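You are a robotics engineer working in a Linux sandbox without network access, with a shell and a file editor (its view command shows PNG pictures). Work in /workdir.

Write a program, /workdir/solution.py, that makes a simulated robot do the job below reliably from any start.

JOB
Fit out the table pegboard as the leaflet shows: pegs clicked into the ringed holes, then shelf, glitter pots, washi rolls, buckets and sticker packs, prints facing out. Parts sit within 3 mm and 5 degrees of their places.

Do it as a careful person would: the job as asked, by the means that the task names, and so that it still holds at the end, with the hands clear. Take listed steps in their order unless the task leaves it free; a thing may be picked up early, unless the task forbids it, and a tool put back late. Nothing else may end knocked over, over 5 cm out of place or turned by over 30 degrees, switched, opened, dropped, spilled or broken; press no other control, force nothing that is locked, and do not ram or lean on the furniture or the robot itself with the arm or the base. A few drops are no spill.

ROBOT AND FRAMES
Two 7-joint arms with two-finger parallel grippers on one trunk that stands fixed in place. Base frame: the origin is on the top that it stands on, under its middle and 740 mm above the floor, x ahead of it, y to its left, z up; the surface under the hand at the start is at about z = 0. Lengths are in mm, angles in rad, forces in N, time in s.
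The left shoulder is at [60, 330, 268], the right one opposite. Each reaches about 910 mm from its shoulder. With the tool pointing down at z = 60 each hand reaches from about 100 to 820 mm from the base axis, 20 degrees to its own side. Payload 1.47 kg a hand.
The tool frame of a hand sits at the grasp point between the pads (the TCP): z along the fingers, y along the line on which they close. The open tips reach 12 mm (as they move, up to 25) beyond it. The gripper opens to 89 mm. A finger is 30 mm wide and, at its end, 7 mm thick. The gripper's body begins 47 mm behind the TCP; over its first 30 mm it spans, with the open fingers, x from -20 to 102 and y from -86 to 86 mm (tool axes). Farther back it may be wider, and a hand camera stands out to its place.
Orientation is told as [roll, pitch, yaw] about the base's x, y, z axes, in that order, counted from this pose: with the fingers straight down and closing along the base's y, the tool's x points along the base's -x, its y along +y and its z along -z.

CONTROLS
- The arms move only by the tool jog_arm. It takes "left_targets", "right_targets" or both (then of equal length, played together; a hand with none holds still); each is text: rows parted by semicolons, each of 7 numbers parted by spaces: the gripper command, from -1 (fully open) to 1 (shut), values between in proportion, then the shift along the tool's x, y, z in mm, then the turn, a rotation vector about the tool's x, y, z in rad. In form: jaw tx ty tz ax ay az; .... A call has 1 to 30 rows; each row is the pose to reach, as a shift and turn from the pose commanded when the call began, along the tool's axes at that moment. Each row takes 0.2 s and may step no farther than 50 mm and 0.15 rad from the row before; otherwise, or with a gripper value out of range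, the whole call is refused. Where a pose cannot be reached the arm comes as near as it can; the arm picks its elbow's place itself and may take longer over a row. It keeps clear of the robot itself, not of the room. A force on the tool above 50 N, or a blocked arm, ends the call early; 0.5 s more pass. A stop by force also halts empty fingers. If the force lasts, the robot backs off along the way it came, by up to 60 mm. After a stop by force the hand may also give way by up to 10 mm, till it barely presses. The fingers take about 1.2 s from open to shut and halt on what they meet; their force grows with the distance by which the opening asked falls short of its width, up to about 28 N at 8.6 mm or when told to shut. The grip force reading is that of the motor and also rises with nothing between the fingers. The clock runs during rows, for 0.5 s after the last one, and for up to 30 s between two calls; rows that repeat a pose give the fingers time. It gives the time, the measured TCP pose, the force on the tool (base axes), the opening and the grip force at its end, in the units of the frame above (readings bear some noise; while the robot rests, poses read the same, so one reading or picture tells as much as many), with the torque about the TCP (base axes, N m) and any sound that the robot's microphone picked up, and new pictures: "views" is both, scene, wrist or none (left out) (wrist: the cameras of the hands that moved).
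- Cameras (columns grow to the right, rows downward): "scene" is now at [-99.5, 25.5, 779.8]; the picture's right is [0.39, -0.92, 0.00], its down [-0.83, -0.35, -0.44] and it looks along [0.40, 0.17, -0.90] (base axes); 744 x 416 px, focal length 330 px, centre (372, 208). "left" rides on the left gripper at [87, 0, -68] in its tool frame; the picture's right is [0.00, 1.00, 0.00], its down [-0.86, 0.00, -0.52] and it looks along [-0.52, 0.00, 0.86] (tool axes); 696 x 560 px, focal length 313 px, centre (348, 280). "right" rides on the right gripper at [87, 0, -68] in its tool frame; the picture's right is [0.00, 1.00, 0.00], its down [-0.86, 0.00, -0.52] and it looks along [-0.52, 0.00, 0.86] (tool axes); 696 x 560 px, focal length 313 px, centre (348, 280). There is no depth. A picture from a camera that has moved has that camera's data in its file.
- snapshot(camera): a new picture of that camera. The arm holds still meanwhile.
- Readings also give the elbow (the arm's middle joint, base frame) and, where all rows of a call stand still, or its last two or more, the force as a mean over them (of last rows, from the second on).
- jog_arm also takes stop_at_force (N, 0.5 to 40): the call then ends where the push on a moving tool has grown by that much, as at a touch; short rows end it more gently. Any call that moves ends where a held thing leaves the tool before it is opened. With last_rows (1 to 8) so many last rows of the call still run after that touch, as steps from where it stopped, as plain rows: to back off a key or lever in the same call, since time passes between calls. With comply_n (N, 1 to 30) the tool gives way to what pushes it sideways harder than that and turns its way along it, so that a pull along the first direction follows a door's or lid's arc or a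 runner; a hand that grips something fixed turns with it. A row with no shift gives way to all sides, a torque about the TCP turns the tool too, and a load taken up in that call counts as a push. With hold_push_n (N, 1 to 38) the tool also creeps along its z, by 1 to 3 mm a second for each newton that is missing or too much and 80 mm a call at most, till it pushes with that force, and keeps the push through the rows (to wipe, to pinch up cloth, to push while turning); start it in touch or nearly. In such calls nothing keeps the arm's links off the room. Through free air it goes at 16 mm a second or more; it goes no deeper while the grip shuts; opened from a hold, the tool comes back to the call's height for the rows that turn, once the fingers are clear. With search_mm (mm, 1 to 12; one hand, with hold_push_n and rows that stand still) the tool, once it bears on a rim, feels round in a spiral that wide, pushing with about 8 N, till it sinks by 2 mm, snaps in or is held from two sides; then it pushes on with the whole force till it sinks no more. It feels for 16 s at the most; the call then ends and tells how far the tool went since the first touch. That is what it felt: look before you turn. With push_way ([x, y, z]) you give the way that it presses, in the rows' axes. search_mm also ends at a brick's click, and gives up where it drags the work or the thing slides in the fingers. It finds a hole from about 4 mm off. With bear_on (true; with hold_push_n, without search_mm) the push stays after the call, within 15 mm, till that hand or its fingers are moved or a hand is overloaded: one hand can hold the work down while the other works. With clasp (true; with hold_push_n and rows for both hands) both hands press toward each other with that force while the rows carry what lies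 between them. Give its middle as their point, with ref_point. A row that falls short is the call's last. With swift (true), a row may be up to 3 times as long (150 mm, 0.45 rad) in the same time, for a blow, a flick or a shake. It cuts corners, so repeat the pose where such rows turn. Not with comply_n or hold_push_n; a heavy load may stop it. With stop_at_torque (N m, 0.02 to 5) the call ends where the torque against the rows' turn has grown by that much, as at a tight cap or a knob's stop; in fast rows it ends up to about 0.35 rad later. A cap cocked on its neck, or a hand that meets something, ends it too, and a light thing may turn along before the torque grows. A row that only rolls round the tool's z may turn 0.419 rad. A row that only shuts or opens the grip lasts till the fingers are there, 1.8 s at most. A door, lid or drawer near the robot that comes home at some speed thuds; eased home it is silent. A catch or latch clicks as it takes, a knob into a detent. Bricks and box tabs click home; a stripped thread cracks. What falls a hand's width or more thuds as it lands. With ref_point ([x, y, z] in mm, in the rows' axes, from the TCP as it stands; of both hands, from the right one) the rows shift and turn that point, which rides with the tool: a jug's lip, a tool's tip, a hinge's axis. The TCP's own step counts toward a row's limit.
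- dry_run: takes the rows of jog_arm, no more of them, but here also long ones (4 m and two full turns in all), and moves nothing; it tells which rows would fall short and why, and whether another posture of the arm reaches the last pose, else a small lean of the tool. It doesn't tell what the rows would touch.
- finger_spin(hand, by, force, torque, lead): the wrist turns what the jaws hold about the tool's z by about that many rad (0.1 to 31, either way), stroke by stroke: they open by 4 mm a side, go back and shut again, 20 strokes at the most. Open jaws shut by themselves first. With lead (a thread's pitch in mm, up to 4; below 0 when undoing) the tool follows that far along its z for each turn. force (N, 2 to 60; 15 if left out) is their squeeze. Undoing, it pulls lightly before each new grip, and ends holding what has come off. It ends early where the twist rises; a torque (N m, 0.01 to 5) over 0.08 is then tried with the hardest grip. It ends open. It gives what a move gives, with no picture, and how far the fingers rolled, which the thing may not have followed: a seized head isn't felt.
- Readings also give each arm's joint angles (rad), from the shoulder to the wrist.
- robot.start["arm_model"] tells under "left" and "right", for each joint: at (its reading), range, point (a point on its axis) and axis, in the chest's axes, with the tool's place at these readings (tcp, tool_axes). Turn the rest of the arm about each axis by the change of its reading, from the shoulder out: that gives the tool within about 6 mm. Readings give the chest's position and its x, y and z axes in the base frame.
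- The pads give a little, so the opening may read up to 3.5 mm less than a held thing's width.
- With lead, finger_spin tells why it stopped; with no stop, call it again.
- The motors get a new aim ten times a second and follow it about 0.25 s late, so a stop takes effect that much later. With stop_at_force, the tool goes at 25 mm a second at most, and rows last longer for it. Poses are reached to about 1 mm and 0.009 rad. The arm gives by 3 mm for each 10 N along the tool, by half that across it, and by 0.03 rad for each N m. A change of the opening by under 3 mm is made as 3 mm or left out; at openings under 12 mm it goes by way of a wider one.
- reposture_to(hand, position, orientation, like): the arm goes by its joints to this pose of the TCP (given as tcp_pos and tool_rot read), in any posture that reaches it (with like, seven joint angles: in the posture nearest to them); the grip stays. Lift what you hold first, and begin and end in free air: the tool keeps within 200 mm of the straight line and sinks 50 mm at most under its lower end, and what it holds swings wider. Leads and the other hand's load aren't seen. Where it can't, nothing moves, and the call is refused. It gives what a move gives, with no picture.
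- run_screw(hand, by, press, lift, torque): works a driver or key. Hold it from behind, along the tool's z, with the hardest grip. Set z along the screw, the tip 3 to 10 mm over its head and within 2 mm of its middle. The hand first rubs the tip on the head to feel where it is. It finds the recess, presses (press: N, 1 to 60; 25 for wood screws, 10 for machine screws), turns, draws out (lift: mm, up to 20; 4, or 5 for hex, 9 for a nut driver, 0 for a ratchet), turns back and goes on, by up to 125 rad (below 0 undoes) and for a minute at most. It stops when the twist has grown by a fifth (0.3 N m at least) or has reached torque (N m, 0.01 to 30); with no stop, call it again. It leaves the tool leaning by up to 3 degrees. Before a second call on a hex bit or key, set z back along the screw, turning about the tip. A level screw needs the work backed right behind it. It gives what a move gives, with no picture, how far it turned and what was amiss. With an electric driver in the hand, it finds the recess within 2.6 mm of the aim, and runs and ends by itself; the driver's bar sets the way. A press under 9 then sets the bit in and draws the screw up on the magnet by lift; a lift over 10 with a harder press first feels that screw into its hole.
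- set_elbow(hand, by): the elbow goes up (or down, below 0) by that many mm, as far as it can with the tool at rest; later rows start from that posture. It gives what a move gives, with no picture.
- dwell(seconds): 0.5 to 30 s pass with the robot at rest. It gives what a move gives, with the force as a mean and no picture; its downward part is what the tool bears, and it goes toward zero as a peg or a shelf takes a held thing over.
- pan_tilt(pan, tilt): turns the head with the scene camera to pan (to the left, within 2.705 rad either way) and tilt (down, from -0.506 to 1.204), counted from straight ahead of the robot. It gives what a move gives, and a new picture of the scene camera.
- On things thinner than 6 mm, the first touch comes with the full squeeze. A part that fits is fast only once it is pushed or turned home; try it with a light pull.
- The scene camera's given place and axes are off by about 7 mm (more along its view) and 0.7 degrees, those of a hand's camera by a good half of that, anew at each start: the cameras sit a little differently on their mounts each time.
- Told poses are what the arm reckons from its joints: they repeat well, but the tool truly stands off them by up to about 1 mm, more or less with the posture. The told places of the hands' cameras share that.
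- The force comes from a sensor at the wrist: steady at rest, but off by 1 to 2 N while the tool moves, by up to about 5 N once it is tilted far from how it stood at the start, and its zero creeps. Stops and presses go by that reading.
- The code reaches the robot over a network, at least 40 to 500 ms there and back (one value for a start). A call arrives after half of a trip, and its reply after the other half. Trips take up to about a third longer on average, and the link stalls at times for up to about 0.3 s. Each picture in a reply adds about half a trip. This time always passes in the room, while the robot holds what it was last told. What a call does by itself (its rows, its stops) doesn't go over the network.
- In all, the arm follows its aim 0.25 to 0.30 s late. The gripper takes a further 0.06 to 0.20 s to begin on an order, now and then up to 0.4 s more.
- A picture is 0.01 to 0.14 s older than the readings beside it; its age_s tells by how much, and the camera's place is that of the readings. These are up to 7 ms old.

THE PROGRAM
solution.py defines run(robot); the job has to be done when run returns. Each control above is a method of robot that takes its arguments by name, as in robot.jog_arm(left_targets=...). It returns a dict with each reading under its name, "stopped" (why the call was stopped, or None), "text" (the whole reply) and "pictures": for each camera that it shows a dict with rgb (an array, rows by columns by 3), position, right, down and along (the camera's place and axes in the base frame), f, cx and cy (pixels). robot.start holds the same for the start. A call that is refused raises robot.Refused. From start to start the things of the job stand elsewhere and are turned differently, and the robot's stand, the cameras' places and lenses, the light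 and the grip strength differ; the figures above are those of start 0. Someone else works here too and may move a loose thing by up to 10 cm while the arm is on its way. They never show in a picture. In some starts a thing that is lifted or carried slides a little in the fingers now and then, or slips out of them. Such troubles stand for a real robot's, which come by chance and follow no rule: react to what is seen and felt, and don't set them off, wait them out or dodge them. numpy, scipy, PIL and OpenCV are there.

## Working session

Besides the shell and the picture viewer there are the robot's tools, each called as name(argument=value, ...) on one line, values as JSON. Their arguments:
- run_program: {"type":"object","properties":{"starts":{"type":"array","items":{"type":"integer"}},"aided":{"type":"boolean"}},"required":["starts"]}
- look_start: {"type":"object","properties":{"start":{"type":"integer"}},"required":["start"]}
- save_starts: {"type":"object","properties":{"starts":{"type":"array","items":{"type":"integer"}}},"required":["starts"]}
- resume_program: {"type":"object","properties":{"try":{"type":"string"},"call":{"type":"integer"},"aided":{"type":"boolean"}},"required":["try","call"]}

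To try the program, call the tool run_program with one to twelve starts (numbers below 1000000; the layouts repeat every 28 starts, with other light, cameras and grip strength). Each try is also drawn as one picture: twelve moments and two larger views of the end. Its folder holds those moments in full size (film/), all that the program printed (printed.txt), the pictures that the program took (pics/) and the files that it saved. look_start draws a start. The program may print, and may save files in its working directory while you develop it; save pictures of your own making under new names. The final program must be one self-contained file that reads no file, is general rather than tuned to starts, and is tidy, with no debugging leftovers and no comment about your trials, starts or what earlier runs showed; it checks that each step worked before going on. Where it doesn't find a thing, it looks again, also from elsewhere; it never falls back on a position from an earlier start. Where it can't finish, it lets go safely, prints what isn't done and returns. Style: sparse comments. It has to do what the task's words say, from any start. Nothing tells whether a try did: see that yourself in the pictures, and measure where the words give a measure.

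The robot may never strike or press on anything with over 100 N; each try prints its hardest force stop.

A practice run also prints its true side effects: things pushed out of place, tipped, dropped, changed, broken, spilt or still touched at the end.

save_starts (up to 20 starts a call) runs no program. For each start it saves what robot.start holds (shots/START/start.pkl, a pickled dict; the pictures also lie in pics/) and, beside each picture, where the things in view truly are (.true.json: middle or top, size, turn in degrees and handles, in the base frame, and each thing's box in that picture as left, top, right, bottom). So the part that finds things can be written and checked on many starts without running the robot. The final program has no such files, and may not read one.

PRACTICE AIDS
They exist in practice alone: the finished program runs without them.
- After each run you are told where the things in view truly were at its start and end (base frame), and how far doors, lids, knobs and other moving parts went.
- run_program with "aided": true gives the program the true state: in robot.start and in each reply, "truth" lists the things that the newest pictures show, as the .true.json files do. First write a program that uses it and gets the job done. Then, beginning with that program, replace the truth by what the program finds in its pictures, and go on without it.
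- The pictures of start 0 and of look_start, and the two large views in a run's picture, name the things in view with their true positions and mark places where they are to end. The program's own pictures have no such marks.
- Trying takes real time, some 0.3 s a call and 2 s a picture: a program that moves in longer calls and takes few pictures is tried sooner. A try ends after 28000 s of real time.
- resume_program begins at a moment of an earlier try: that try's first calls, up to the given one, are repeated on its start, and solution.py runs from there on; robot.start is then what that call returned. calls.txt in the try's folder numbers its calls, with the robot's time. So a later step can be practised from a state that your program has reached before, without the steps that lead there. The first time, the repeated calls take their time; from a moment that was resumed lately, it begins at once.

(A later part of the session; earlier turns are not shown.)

```bash
cd /workdir && wc -l parts/*.py dev/*.py && cat build.sh
```

```text
    98 parts/10_geom.py
   168 parts/20_arm.py
   300 parts/30_rig.py
   128 parts/40_shapes.py
   142 parts/45_kinds.py
   240 parts/50_sight.py
   168 parts/60_eyes.py
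   215 parts/70_stock.py
   141 parts/80_plan.py
   185 parts/90_job.py
    46 dev/common.py
    37 dev/e1.py
    42 dev/e2.py
    27 dev/e3.py
    23 dev/e4.py
    18 dev/e5.py
    32 dev/e6.py
    21 dev/e7.py
    70 dev/j.py
     2 dev/state.py
  2103 total
#!/bin/bash
# build.sh [dev file]: parts -> solution.py (and tmp/lib.py, the plain parts for offline tools)
cd /workdir; cat parts/*.py > solution.py; cp solution.py tmp/lib.py
if [ -n "$1" ]; then cat dev/common.py "$@" >> solution.py; fi
python3 -m py_compile solution.py
```

```bash
cd /workdir && cat parts/10_geom.py parts/20_arm.py
```

```text
"""Fits out the table pegboard: pegs, shelf, glitter pots, washi rolls, buckets and sticker packs."""
import itertools
import warnings
from collections import namedtuple

import cv2
import numpy as np
from scipy.optimize import least_squares
from scipy.spatial.transform import Rotation

HANDS = ("left", "right")
OTHER = {"left": "right", "right": "left"}
SIDE = {"left": 1.0, "right": -1.0}
X, Y, Z = np.eye(3)
DEG = np.pi / 180
norm = np.linalg.norm


class Trouble(Exception):
    """A step did not work; it may be tried again."""


class Refusal(Trouble):
    pass


# ---------------------------------------------------------------- poses (4 x 4, mm)

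def unit(v):
    return np.asarray(v, float) / (norm(v, axis=-1, keepdims=True) + 1e-12)


def heading(angle):
    return np.array([np.cos(angle), np.sin(angle), 0.0])


def shift(v):
    T = np.eye(4)
    T[:3, 3] = v
    return T


def turn(rotvec):
    T = np.eye(4)
    T[:3, :3] = cv2.Rodrigues(np.array(rotvec, float))[0]
    return T


def frame(origin, z, x):
    z = unit(z)
    x = unit(x - z * np.dot(x, z))
    T = shift(origin)
    T[:3, :3] = np.stack([x, np.cross(z, x), z], 1)
    return T


def inv(T):
    out = np.eye(4)
    out[:3, :3] = T[:3, :3].T
    out[:3, 3] = -T[:3, :3].T @ T[:3, 3]
    return out


def apply(T, points):
    return np.asarray(points, float) @ np.swapaxes(T[..., :3, :3], -1, -2) + (T[..., None, :3, 3] if T.ndim > 2 else T[:3, 3])


def rotvec_of(T):
    return Rotation.from_matrix(T[..., :3, :3]).as_rotvec()


def angle_between(a, b):
    return float(np.arccos(np.clip(np.dot(unit(a), unit(b)), -1, 1)))


def gap(A, B):
    return float(norm(A[:3, 3] - B[:3, 3])), float(norm(rotvec_of(inv(A) @ B)))


def blend(A, B, s):
    T = A @ turn(rotvec_of(inv(A) @ B) * s)
    T[:3, 3] = A[:3, 3] * (1 - s) + B[:3, 3] * s
    return T


def line(poses, step=12.0, twist=0.08):
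    out = [poses[0]]
    for A, B in zip(poses, poses[1:]):
        d, a = gap(A, B)
        n = max(1, int(np.ceil(max(d / step, a / twist))))
        out += [blend(A, B, (i + 1) / n) for i in range(n)]
    return np.array(out)


def wrap(angle, period=2 * np.pi):
    return (angle + period / 2) % period - period / 2


# ---------------------------------------------------------------- arm model

SHOULDER = {h: np.array([60.0, 330.0 * SIDE[h], 268.0]) for h in HANDS}
JOINT_SIGN = {"left": np.array([-1.0, 1, -1, 1, -1, 1, -1]), "right": np.ones(7)}
JOINT_LOW = np.array([-3.054, -2.024, -3.054, -0.052, -3.054, -1.0, -3.054])
JOINT_HIGH = np.array([3.054, 2.059, 3.054, 2.96, 3.054, 3.106, 3.054])
UPPER_ARM, FOREARM, WRIST = np.array([[52.5, 0, 293.0], [-77.5, 0, 342.5], [-76.0, 0, 246.8]])
FLANGE = np.diag([-1.0, -1.0, 1.0])
FULL_OPEN = 89.0
FINGERTIP = 25.0

UPPER_BALLS = np.array([[0, 0, 90, 62], [0, 0, 170, 60], [20, 0, 235, 66], [52.5, 0, 293, 82]], float)
KEEP_OUT = np.array([[52.5 * f, 0, 293 * f, 124] for f in np.linspace(0, 1, 6)])
FORE_BALLS = np.array([[-55, 0, 65, 64], [-77.5, 0, 135, 54], [-77.5, 0, 190, 54], [-77.5, 0, 245, 62],
                       [-77.5, 0, 295, 68], [-77.5, 0, 342.5, 70]], float)
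WRIST_BALLS = np.array([[-38, 0, 0, 52], [-76, 0, 0, 52], [-76, 0, 45, 52], [-76, 0, 80, 48]], float)


def about(axis, angle):
    angle = np.asarray(angle, float)
    i, j = (axis + 1) % 3, (axis + 2) % 3
    R = np.zeros(angle.shape + (3, 3))
    R[..., axis, axis] = 1
    R[..., i, i] = R[..., j, j] = np.cos(angle)
    R[..., j, i] = np.sin(angle)
    R[..., i, j] = -np.sin(angle)
    return R


def links(hand, q):
    """Frames of the upper arm, forearm, wrist and tool."""
    q = np.asarray(q, float) * JOINT_SIGN[hand]
    F = np.zeros((4,) + q.shape[:-1] + (4, 4))
    F[..., 3, 3] = 1
    R, P = F[..., :3, :3], F[..., :3, 3]
    R[0] = about(2, q[..., 0]) @ about(1, q[..., 1]) @ about(2, q[..., 2])
    R[1] = R[0] @ about(1, q[..., 3])
    R[2] = R[1] @ about(2, q[..., 4]) @ about(1, q[..., 5])
    R[3] = R[2] @ about(2, q[..., 6]) @ FLANGE
    P[0] = SHOULDER[hand]
    for i, link in enumerate((UPPER_ARM, FOREARM, WRIST)):
        P[i + 1] = P[i] + R[i] @ link
    return F


def jacobian(hand, Q):
    F = links(hand, Q)
    R, P = F[..., :3, :3], F[..., :3, 3]
    second = about(2, Q[:, 0] * JOINT_SIGN[hand][0])[:, :, 1]
    axes = np.stack([second * 0 + Z, second, R[0, :, :, 2], R[0, :, :, 1], R[1, :, :, 2], R[2, :, :, 1], R[2, :, :, 2]], 1)
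    axes = axes * JOINT_SIGN[hand][:, None]
    lever = P[3][:, None] - np.swapaxes(P[[0, 0, 0, 1, 2, 2, 3]], 0, 1)
    return np.swapaxes(np.concatenate([np.cross(axes, lever) / 1000, axes], 2), 1, 2), F[3]


def unlike(hand, a, b):
    """About the angle by which two postures differ; joints that stand in line may make up for each other."""
    return norm((links(hand, a) - links(hand, b))[:3, ..., :3, :3], axis=(-1, -2)).max(0) / np.sqrt(2)


def joint_room(Q):
    return np.minimum(Q - JOINT_LOW, JOINT_HIGH - Q).min(-1)


def postures(hand, T, count=60):
    """Joint angles that reach T, sampled over the last joint."""
    q7 = np.linspace(JOINT_LOW[6], JOINT_HIGH[6], count)
    R6 = T[:3, :3] @ FLANGE @ about(2, -q7)
    reach = T[:3, 3] - R6 @ WRIST - SHOULDER[hand]
    a, b = norm(UPPER_ARM), norm(FOREARM)
    bend = ((reach ** 2).sum(1) - a * a - b * b) / (2 * a * b)
    q4 = np.arccos(np.clip(bend, -1, 1)) + np.arcsin(UPPER_ARM[0] / a) - np.arcsin(FOREARM[0] / b)
    in4 = about(1, -q4) @ UPPER_ARM + FOREARM
    in6 = np.einsum("nji,nj->ni", R6, reach)
    sine = -in6[:, 1] / in4[:, 0]
    ok = (abs(bend) < 0.96) & (abs(sine) < 1)
    q7, R6, q4, in4, in6, sine = (v[ok] for v in (q7, R6, q4, in4, in6, sine))
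    found = []
    for q5 in (np.arcsin(sine), wrap(np.pi - np.arcsin(sine))):
        q6 = wrap(np.arctan2(in4[:, 0] * np.cos(q5), in4[:, 2]) - np.arctan2(in6[:, 0], in6[:, 2]))
        R = R6 @ about(1, -q6) @ about(2, -q5) @ about(1, -q4)
        for s in (1, -1):
            found.append(np.stack([np.arctan2(s * R[:, 1, 2], s * R[:, 0, 2]), s * np.arccos(np.clip(R[:, 2, 2], -1, 1)),
                                   np.arctan2(s * R[:, 2, 1], -s * R[:, 2, 0]), q4, q5, q6, q7], 1))
    Q = np.vstack(found) * JOINT_SIGN[hand]
    return Q[joint_room(Q) > 0.1]


def follow(hand, Q, path):
    """Postures along a tool path when the joints move least, from each of Q, and how far each gets."""
    Q, track, good = np.array(Q, float), [], []
    least = np.minimum(joint_room(Q) - 0.01, 0.06)
    for goal in path:
        ok = True
        for _ in range(2):
            J, T = jacobian(hand, Q)
            error = np.hstack([(goal[:3, 3] - T[:, :3, 3]) / 1000, rotvec_of(goal[:3, :3] @ np.swapaxes(T[:, :3, :3], 1, 2))])
            Jt = np.swapaxes(J, 1, 2)
            step = (Jt @ np.linalg.solve(J @ Jt + 1e-6 * np.eye(6), error[..., None]))[..., 0]
            Q = Q + np.clip(step, -0.5, 0.5)
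            ok = ok & (abs(step).max(1) < 0.4)
        good.append(ok & (joint_room(Q) > least) & (norm(error[:, :3], axis=1) < 0.004) & (Q[:, 3] > 0.6))
        track.append(Q)
    return np.stack(track, 1), np.logical_and.accumulate(np.stack(good, 1), 1)


def hand_balls(opening):
    """The gripper as balls (x, y, z, radius) in the tool frame."""
    tip = np.interp(opening, [40, 58, 75, 89], [FINGERTIP, 22, 17.5, 12])
    half = opening / 2
    knuckle = np.array([np.interp(opening, [0, 22, 58, 89], v) for v in ([43, 53, 67, 78], [-45, -50, -57, -67])])
    pivot = np.array([half + 9, tip - 45])
    balls = []
    for s in (1, -1):
        balls += [(x, s * (half + 3.5), tip - d, 3.5) for x in (-12, -6, 0, 6, 12) for d in (3, 9)]
        balls += [(x, s * (half + 6.5), tip - d, 6.5) for x in (-9, 0, 9) for d in (17, 26, 35)]
        for f in (0, 0.35, 0.7, 1):
            y, z = pivot + (knuckle - pivot) * f
            balls += [(x, s * y, z, 9) for x in (-6, 6)]
        balls += [(x, s * y, -56, 10) for x in (-12, 7, 25) for y in (14, 42)]
        balls += [(6, s * 24, -78, 31), (2, s * 17, -110, 38), (0, s * 13, -140, 39)]
        balls += [(-50, s * 7, z, 14) for z in (-89, -108)]
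    balls += [(92, 0, -78, 21), (70, 0, -92, 9), (55, 0, -102, 9)]
    return np.array(balls, float)


def placed(T, balls):
    centres = apply(T, balls[:, :3])
    return np.concatenate([centres, np.broadcast_to(balls[:, 3:], centres.shape[:-1] + (1,))], -1)


def arm_balls(F):
    return [placed(T, balls) for T, balls in zip(F, (UPPER_BALLS, FORE_BALLS, WRIST_BALLS))]


def ball_gap(a, b):
    return (norm(a[..., :, None, :3] - b[..., None, :, :3], axis=-1) - a[..., :, None, 3] - b[..., None, :, 3]).min((-1, -2))


def box(T, size):
    return T, np.array(size, float) / 2, False


def drum(T, diameter, height):
    return T, np.array([diameter, diameter, height], float) / 2, True


def clearance(balls, solids):
    """Least distance from a set of balls (or each of several sets) to boxes and drums."""
    least = np.full(balls.shape[:-2], 200.0)
    low, high = (balls[..., :3] - balls[..., 3:]).reshape(-1, 3).min(0), (balls[..., :3] + balls[..., 3:]).reshape(-1, 3).max(0)
    for T, half, is_round in solids:
        extent = abs(T[:3, :3]) @ half + 60
        if (T[:3, 3] - extent > high).any() or (T[:3, 3] + extent < low).any():
            continue
        local = (balls[..., :3] - T[:3, 3]) @ T[:3, :3]
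        a, b, c = local[..., 0], local[..., 1], abs(local[..., 2]) - half[2]
        if is_round:
            a = b = np.sqrt(a * a + b * b) - half[0]
            outside = np.maximum(a, 0) ** 2 + np.maximum(c, 0) ** 2
        else:
            a, b = abs(a) - half[0], abs(b) - half[1]
            outside = np.maximum(a, 0) ** 2 + np.maximum(b, 0) ** 2 + np.maximum(c, 0) ** 2
        distance = np.sqrt(outside) + np.minimum(np.maximum(np.maximum(a, b), c), 0)
        least = np.minimum(least, (distance - balls[..., 3]).min(-1))
    return least
```

```bash
cd /workdir && cat parts/30_rig.py
```

```text
# ---------------------------------------------------------------- moving

LEVEL_TOOL = np.diag([-1.0, 1.0, -1.0])
COLUMN = {h: drum(shift(SHOULDER[h] * (1, 1, 0) + 165 * Z), 128, 330) for h in HANDS}
TRUNK = [drum(shift(150 * Z), 96, 300), box(shift((-85, 0, 530)), (230, 90, 660))]
TABLE = box(shift(-100 * Z), (4000, 4000, 200))
CLUTTER = box(shift(-50 * Z), (4000, 4000, 200))
PARK = {h: np.array([1.3 * SIDE[h], -0.15, 0, 1.55, 0, 1.7, 0]) * JOINT_SIGN[h] for h in HANDS}
JOINT_COST = np.array([1.0, 1.2, 0.9, 0.8, 0.6, 0.7, 0.35])
JOINT_SPREAD = np.array([1.0, 0.8, 1.0, 0.8, 1.2, 1.0, 1.2])
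JOINT_RANGE = np.maximum(JOINT_LOW + 0.12, [-9, -9, -9, 0.75, -9, -9, -9]), JOINT_HIGH - 0.12
ROOM, STRIDE, TWIST = 20.0, 36.0, 0.12
NO_LOAD = np.zeros((0, 4))
HAND_BULK = np.array([[0, 0, -10, 25], [0, 0, -90, 55], [92, 0, -78, 30], [0, 0, -170, 60], [0, 0, -247, 70]], float)
Move = namedtuple("Move", "cost hand index path first last")


class Rig:
    """The robot together with a model of the room; plans and makes moves that keep clear."""

    def __init__(self, robot):
        self.robot = robot
        self.now = robot.start
        self.solids = {"floors": [TABLE]}
        self.asked = dict.fromkeys(HANDS, FULL_OPEN)
        self.load = dict.fromkeys(HANDS, NO_LOAD)
        self.random = np.random.default_rng(0)

    def call(self, control, **arguments):
        try:
            reply = getattr(self.robot, control)(**arguments)
        except self.robot.Refused as refusal:
            raise Refusal(f"{control} was refused: {refusal}") from None
        self.now = {**self.now, **reply}
        return reply

    def tool(self, hand):
        T = shift(self.now[hand + "_tcp_pos"])
        T[:3, :3] = Rotation.from_euler("xyz", self.now[hand + "_tool_rot"]).as_matrix() @ LEVEL_TOOL
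        return T

    def joints(self, hand):
        return np.array(self.now[hand + "_joint angles"])

    def opening(self, hand):
        return self.now[hand + "_opening"]

    def force(self, hand):
        return np.array(self.now[hand + "_contact_force"])

    def room(self, ignore=()):
        return [solid for name, group in self.solids.items() if name not in ignore for solid in group]

    def tool_balls(self, hand):
        return np.vstack([hand_balls(self.opening(hand)), self.load[hand]])

    def body(self, hand, q=None, balls=None):
        F = links(hand, self.joints(hand) if q is None else q)
        return np.vstack(arm_balls(F) + [placed(F[3], self.tool_balls(hand) if balls is None else balls)])

    def barred(self, hand, q=None, balls=None):
        """The room that an arm denies the other: the controller keeps a wide berth of the upper arm."""
        q = self.joints(hand) if q is None else q
        return np.vstack([self.body(hand, q, balls), placed(links(hand, q)[0], KEEP_OUT)])

    def hand_room(self, poses, balls, ignore=()):
        """Clearance of the hand at each pose; it may come close to what things stand on."""
        balls = placed(np.asarray(poses), balls)
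        room = clearance(balls, self.room((*ignore, "floors")) + TRUNK + list(COLUMN.values()))
        return np.where(clearance(balls, self.solids["floors"]) > 0.4, room, -1)

    def arm_room(self, hand, Q, balls, other=None):
        """Clearance of the links from the room, and of the whole arm from the rest of the robot."""
        F = links(hand, Q)
        upper, fore, wrist = arm_balls(F)
        tool = placed(F[3], balls)
        lower = np.concatenate([fore[..., 2:, :], wrist], -2)
        whole = np.concatenate([upper[..., 1:, :], fore, wrist], -2)
        least = np.minimum(clearance(whole, self.room() + TRUNK + [COLUMN[OTHER[hand]]]), clearance(fore, [CLUTTER]))
        least = np.minimum(least, clearance(lower, [COLUMN[hand]]) + 12)
        least = np.minimum(least, ball_gap(np.concatenate([wrist, tool[..., ::2, :]], -2), upper) + 5)
        least = np.minimum(least, ball_gap(tool[..., ::2, :], fore[..., :4, :]) + 10)
        other = self.barred(OTHER[hand]) if other is None else other
        mine = np.concatenate([whole, tool], -2)
        flat = mine.reshape(-1, 4)
        near = ((other[:, :3] > flat[:, :3].min(0) - 240) & (other[:, :3] < flat[:, :3].max(0) + 240)).all(1)
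        if near.any():
            least = np.minimum(least, ball_gap(mine, other[near]) - 5)
        return least

    @staticmethod
    def strain(hand, Q, near):
        """How awkward each posture is, and how far from the posture near."""
        J = jacobian(hand, Q)[0]
        nimble = np.sqrt(np.maximum(np.linalg.eigvalsh(J @ np.swapaxes(J, 1, 2))[:, 0], 0))
        elbow = links(hand, Q)[1][:, 2, 3]
        return (0.35 * abs(Q - near) @ JOINT_COST + 6 * np.maximum(0.45 - joint_room(Q), 0) + 30 * np.maximum(0.08 - nimble, 0)
                + np.maximum(480 - elbow, 0) / 120 + 0.6 * np.maximum(abs(Q[:, [0, 2, 4]]) - 1.7, 0).sum(1))

    def posture(self, hand, path, balls, near, other=None):
        """(cost, first posture, last posture) of the best way for the arm to take the tool along a path."""
        path = line(path, 30, 0.12)
        Q = postures(hand, path[-1])
        if not len(Q):
            return None
        cost = self.strain(hand, Q, near)
        order = np.argsort(cost)[:40]
        room = self.arm_room(hand, Q[order], balls, other)
        order, room = order[room > 5], room[room > 5]
        if not len(order):
            return None
        cost = cost[order] + np.maximum(30 - room, 0) / 20
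        best = np.argsort(cost)[:8]
        tracks, ok = follow(hand, Q[order[best]], path[::-1])
        for track, c in zip(tracks[ok[:, -1]], cost[best][ok[:, -1]]):
            if self.arm_room(hand, track, balls, other).min() > 5:
                return c + 6 * max(0.3 - joint_room(track).min(), 0), track[-1], track[0]
        return None

    def rate(self, hand, paths, balls, margin, ignore=(), near=None, costs=0.0, other=None):
        """For each tool path what its tightness costs, and a guess of its whole cost; infinite where it won't do."""
        near = self.joints(hand) if near is None else near
        reach = norm(paths[..., :3, 3] - 247 * paths[..., :3, 2] - SHOULDER[hand], axis=-1)
        index = np.flatnonzero(((reach < 730) & (reach > 140)).all(1))
        tight, guess = np.full((2, len(paths)), np.inf)
        if len(index):
            room = self.hand_room(paths[index], balls, ignore).min(1)
            if other is not None:
                room[ball_gap(placed(paths[index, 0], HAND_BULK), other) < 0] = -1
            tight[index] = np.where(room > margin, np.maximum(margin + 10 - room, 0) / 6, np.inf)
        tight += costs
        for n in np.argsort(tight + np.maximum(reach.max(1) - 520, 0) / 100)[:min(70, np.isfinite(tight).sum())]:
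            Q = postures(hand, paths[n, len(paths[n]) // 2], 30)
            if len(Q):
                guess[n] = tight[n] + self.strain(hand, Q, near).min()
        return tight, guess

    def choose(self, hand, paths, balls, margin, ignore=(), near=None, costs=0.0, other=None, tries=5):
        """The best of several tool paths: clear of the room and easy on the arm."""
        paths, near = np.asarray(paths), self.joints(hand) if near is None else near
        other = self.barred(OTHER[hand]) if other is None else other
        tight, guess = self.rate(hand, paths, balls, margin, ignore, near, costs, other)
        best, failures = None, 0
        for n in np.argsort(guess)[:np.isfinite(guess).sum()]:
            if failures > tries or best and guess[n] > best.cost - 0.15:
                break
            found = self.hand_room(line(paths[n]), balls, ignore).min() > margin and self.posture(hand, paths[n], balls, near, other)
            if not found:
                failures += 1
            elif best is None or tight[n] + found[0] < best.cost:
                best = Move(tight[n] + found[0], hand, n, paths[n], *found[1:])
        return best

    def can_follow(self, hand, path, balls=None):
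        track, ok = follow(hand, self.joints(hand)[None], line([self.tool(hand)] + list(path), 20))
        return bool(ok[0, -1]) and self.arm_room(hand, track[0], self.tool_balls(hand) if balls is None else balls).min() > 0

    def route(self, hand, goal):
        """A short clear way through joint space, in small steps: two trees grow from its ends till they meet."""
        start, balls, other = self.joints(hand), self.tool_balls(hand), self.barred(OTHER[hand])
        solids = self.room() + TRUNK + list(COLUMN.values())
        ends = links(hand, np.array([start, goal]))[3]
        rearmost = min(ends[:, 0, 3].min() - 20, 150) if len(self.load[hand]) else -1000

        def room(Q):
            T = links(hand, Q)[3]
            least = np.minimum(clearance(placed(T, balls), solids), self.arm_room(hand, Q, balls, other) + 10)
            return np.where(T[:, 0, 3] < rearmost, -50, least)

        at_ends = np.minimum(room(np.array([start, goal])), ROOM) - 2

        def reach(a, b):
            """The last clear posture on the line from a to b."""
            Q = np.linspace(a, b, int(abs(a - b) @ JOINT_COST / 0.05) + 2)
            need = np.minimum(ROOM, np.minimum(at_ends[0] + 25 * abs(Q - start) @ JOINT_COST, at_ends[1] + 25 * abs(Q - goal) @ JOINT_COST))
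            for first in range(1, len(Q), 16):
                clear = room(Q[first:first + 16]) >= need[first:first + 16]
                if not clear.all():
                    return Q[max(first + np.argmin(clear) - 3, 0)]
            return b

        def grow(tree, target):
            branch = tree[np.argmin(norm((np.array([branch[-1] for branch in tree]) - target) * JOINT_COST, axis=1))]
            tree.append(branch + [reach(branch[-1], target)])
            return tree[-1][-1]

        trees = [[[start]], [[goal]]]
        for tree, T in zip(trees, ends):
            for way in (Z, -T[:3, 2], Z - X, -X):
                track, ok = follow(hand, tree[0], [shift(unit(way) * d) @ T for d in range(25, 175, 25)])
                for q in track[ok][1::2]:
                    grow(tree, q)
        for n in range(400):
            target = start + (goal - start) * self.random.random() + self.random.normal(0, min(0.2 + n / 60, 1.1), 7) * JOINT_SPREAD
            node = grow(trees[n % 2], np.clip(target, *JOINT_RANGE)) if n else start
            if grow(trees[1 - n % 2], node) is node:
                break
        else:
            raise Trouble("no clear way for the arm")
        way = (trees[0][-1] if n else [start]) + trees[1][-1][::-1]
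        for _ in range(40 * (len(way) > 2)):
            marks = np.r_[0, np.cumsum(norm(np.diff(way, axis=0) * JOINT_COST, axis=1))]
            cut = np.sort(np.clip(self.random.uniform(-0.2, 1.2, 2), 0, 1)) * marks[-1]
            a, b = np.array([np.interp(cut, marks, joint) for joint in np.transpose(way)]).T
            if norm((a - b) * JOINT_COST) < cut[1] - cut[0] - 0.05 and reach(a, b) is b:
                way = [q for q, m in zip(way, marks) if m < cut[0]] + [a, b] + [q for q, m in zip(way, marks) if m > cut[1]]
        return np.vstack([self.steps(hand, a, b) for a, b in zip(way, way[1:]) if abs(a - b).max() > 1e-6] or [goal[None]])

    @staticmethod
    def steps(hand, a, b):
        T = links(hand, np.linspace(a, b, 13))[3]
        distance, angle = np.max([gap(A, B) for A, B in zip(T, T[1:])], 0) * 12
        return np.linspace(a, b, int(max(distance / STRIDE, angle / TWIST, abs(a - b).max() / 0.16)) + 2)[1:]

    def swing_elbow(self, hand, q):
        T = links(hand, q)[3]
        with warnings.catch_warnings():
            warnings.simplefilter("ignore")
            orientation = Rotation.from_matrix(T[:3, :3] @ LEVEL_TOOL).as_euler("xyz")
        self.call("reposture_to", hand=hand, position=T[:3, 3].tolist(), orientation=orientation.tolist(), like=q.tolist())

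    def travel(self, hand, goal, end=None):
        """To the posture goal. The tool goes by rows; where the elbow strays from the plan it is set right."""
        balls, way, troubles = self.tool_balls(hand), self.route(hand, goal), 0
        while len(way):
            path = links(hand, way)[3]
            track, ok = (v[0] for v in follow(hand, self.joints(hand)[None], path))
            stray = unlike(hand, track, way)
            ok &= (stray < 0.55) & (self.arm_room(hand, track, balls) > np.minimum(self.arm_room(hand, way, balls) - 4, 8))
            count = len(way) if ok.all() else int(np.argmin(ok))
            arrives = count == len(way) and stray[-1] < 0.25
            if count and not arrives:
                space = clearance(placed(path[:count], balls), self.room())
                count = int(np.argmax(np.minimum(space, 90) + 200 * stray[:count])) + 1
            if count == len(way) and end is not None:
                path[-1] = end
            if count:
                self.jog(hand, path[:count], step=STRIDE + 5, rest=2 * arrives)
                self.expect(hand, path[count - 1])
            if arrives:
                break
            try:
                self.swing_elbow(hand, way[max(count - 1, 0)])
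                self.expect(hand, path[max(count - 1, 0)])
                astray = unlike(hand, self.joints(hand), way[max(count - 1, 0)]) > 0.3
            except Refusal:
                astray = True
            troubles += astray
            if troubles > 3:
                raise Trouble(f"the {hand} arm does not take the posture")
            way = self.route(hand, goal) if astray else way[max(count, 1):]

    def expect(self, hand, T):
        if not self.now["stopped"] and gap(self.tool(hand), T)[0] > 4:
            self.jog(hand, [T], step=15, rest=1)
        distance, angle = gap(self.tool(hand), T)
        if self.now["stopped"] or distance > 6 or angle > 0.06:
            raise Trouble(f"the {hand} arm did not get through ({self.now['stopped']})")

    def parked(self, hand):
        return unlike(hand, self.joints(hand), PARK[hand]) < 0.35

    def park(self, hand):
        if not self.parked(hand):
            self.travel(hand, np.r_[PARK[hand][:6], np.clip(self.joints(hand)[6], -2.2, 2.2)])

    def make_way(self, hand):
        """Parks the other arm, and this one first if it blocks that."""
        try:
            self.park(OTHER[hand])
        except Trouble:
            self.park(hand)
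            self.park(OTHER[hand])

    def jog(self, hand, path=(), opening=None, step=25.0, rest=0, **options):
        """Take the tool along straight lines through the poses of path, then rest for some rows."""
        if opening is not None:
            self.asked[hand] = float(np.clip(opening, 0, FULL_OPEN))
        jaw = 1 - 2 * self.asked[hand] / FULL_OPEN
        base = self.tool(hand)
        poses = list(line([base] + list(path), step, TWIST + 0.02)[1:])
        if poses and step > 20:
            poses.insert(-1, blend(([base] + poses)[-2], poses[-1], 0.75))
        poses += (poses[-1:] or [base]) * max(rest, 0 if poses else 1)
        while poses:
            part, poses = [inv(base) @ T for T in poses[:30]], poses[30:]
            rows = ";".join(" ".join(f"{v:.4f}" for v in (jaw, *T[:3, 3], *rotvec_of(T))) for T in part)
            self.call("jog_arm", **{hand + "_targets": rows}, **options)
            if self.now["stopped"]:
                break
            base = base @ part[-1]
        return self.now["stopped"]

    def come_to_rest(self):
        for _ in range(4):
            before = [self.tool(hand) for hand in HANDS]
            self.call("dwell", seconds=0.5)
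            if all(d < 0.25 and a < 0.0025 for d, a in map(gap, before, map(self.tool, HANDS))):
                break
```

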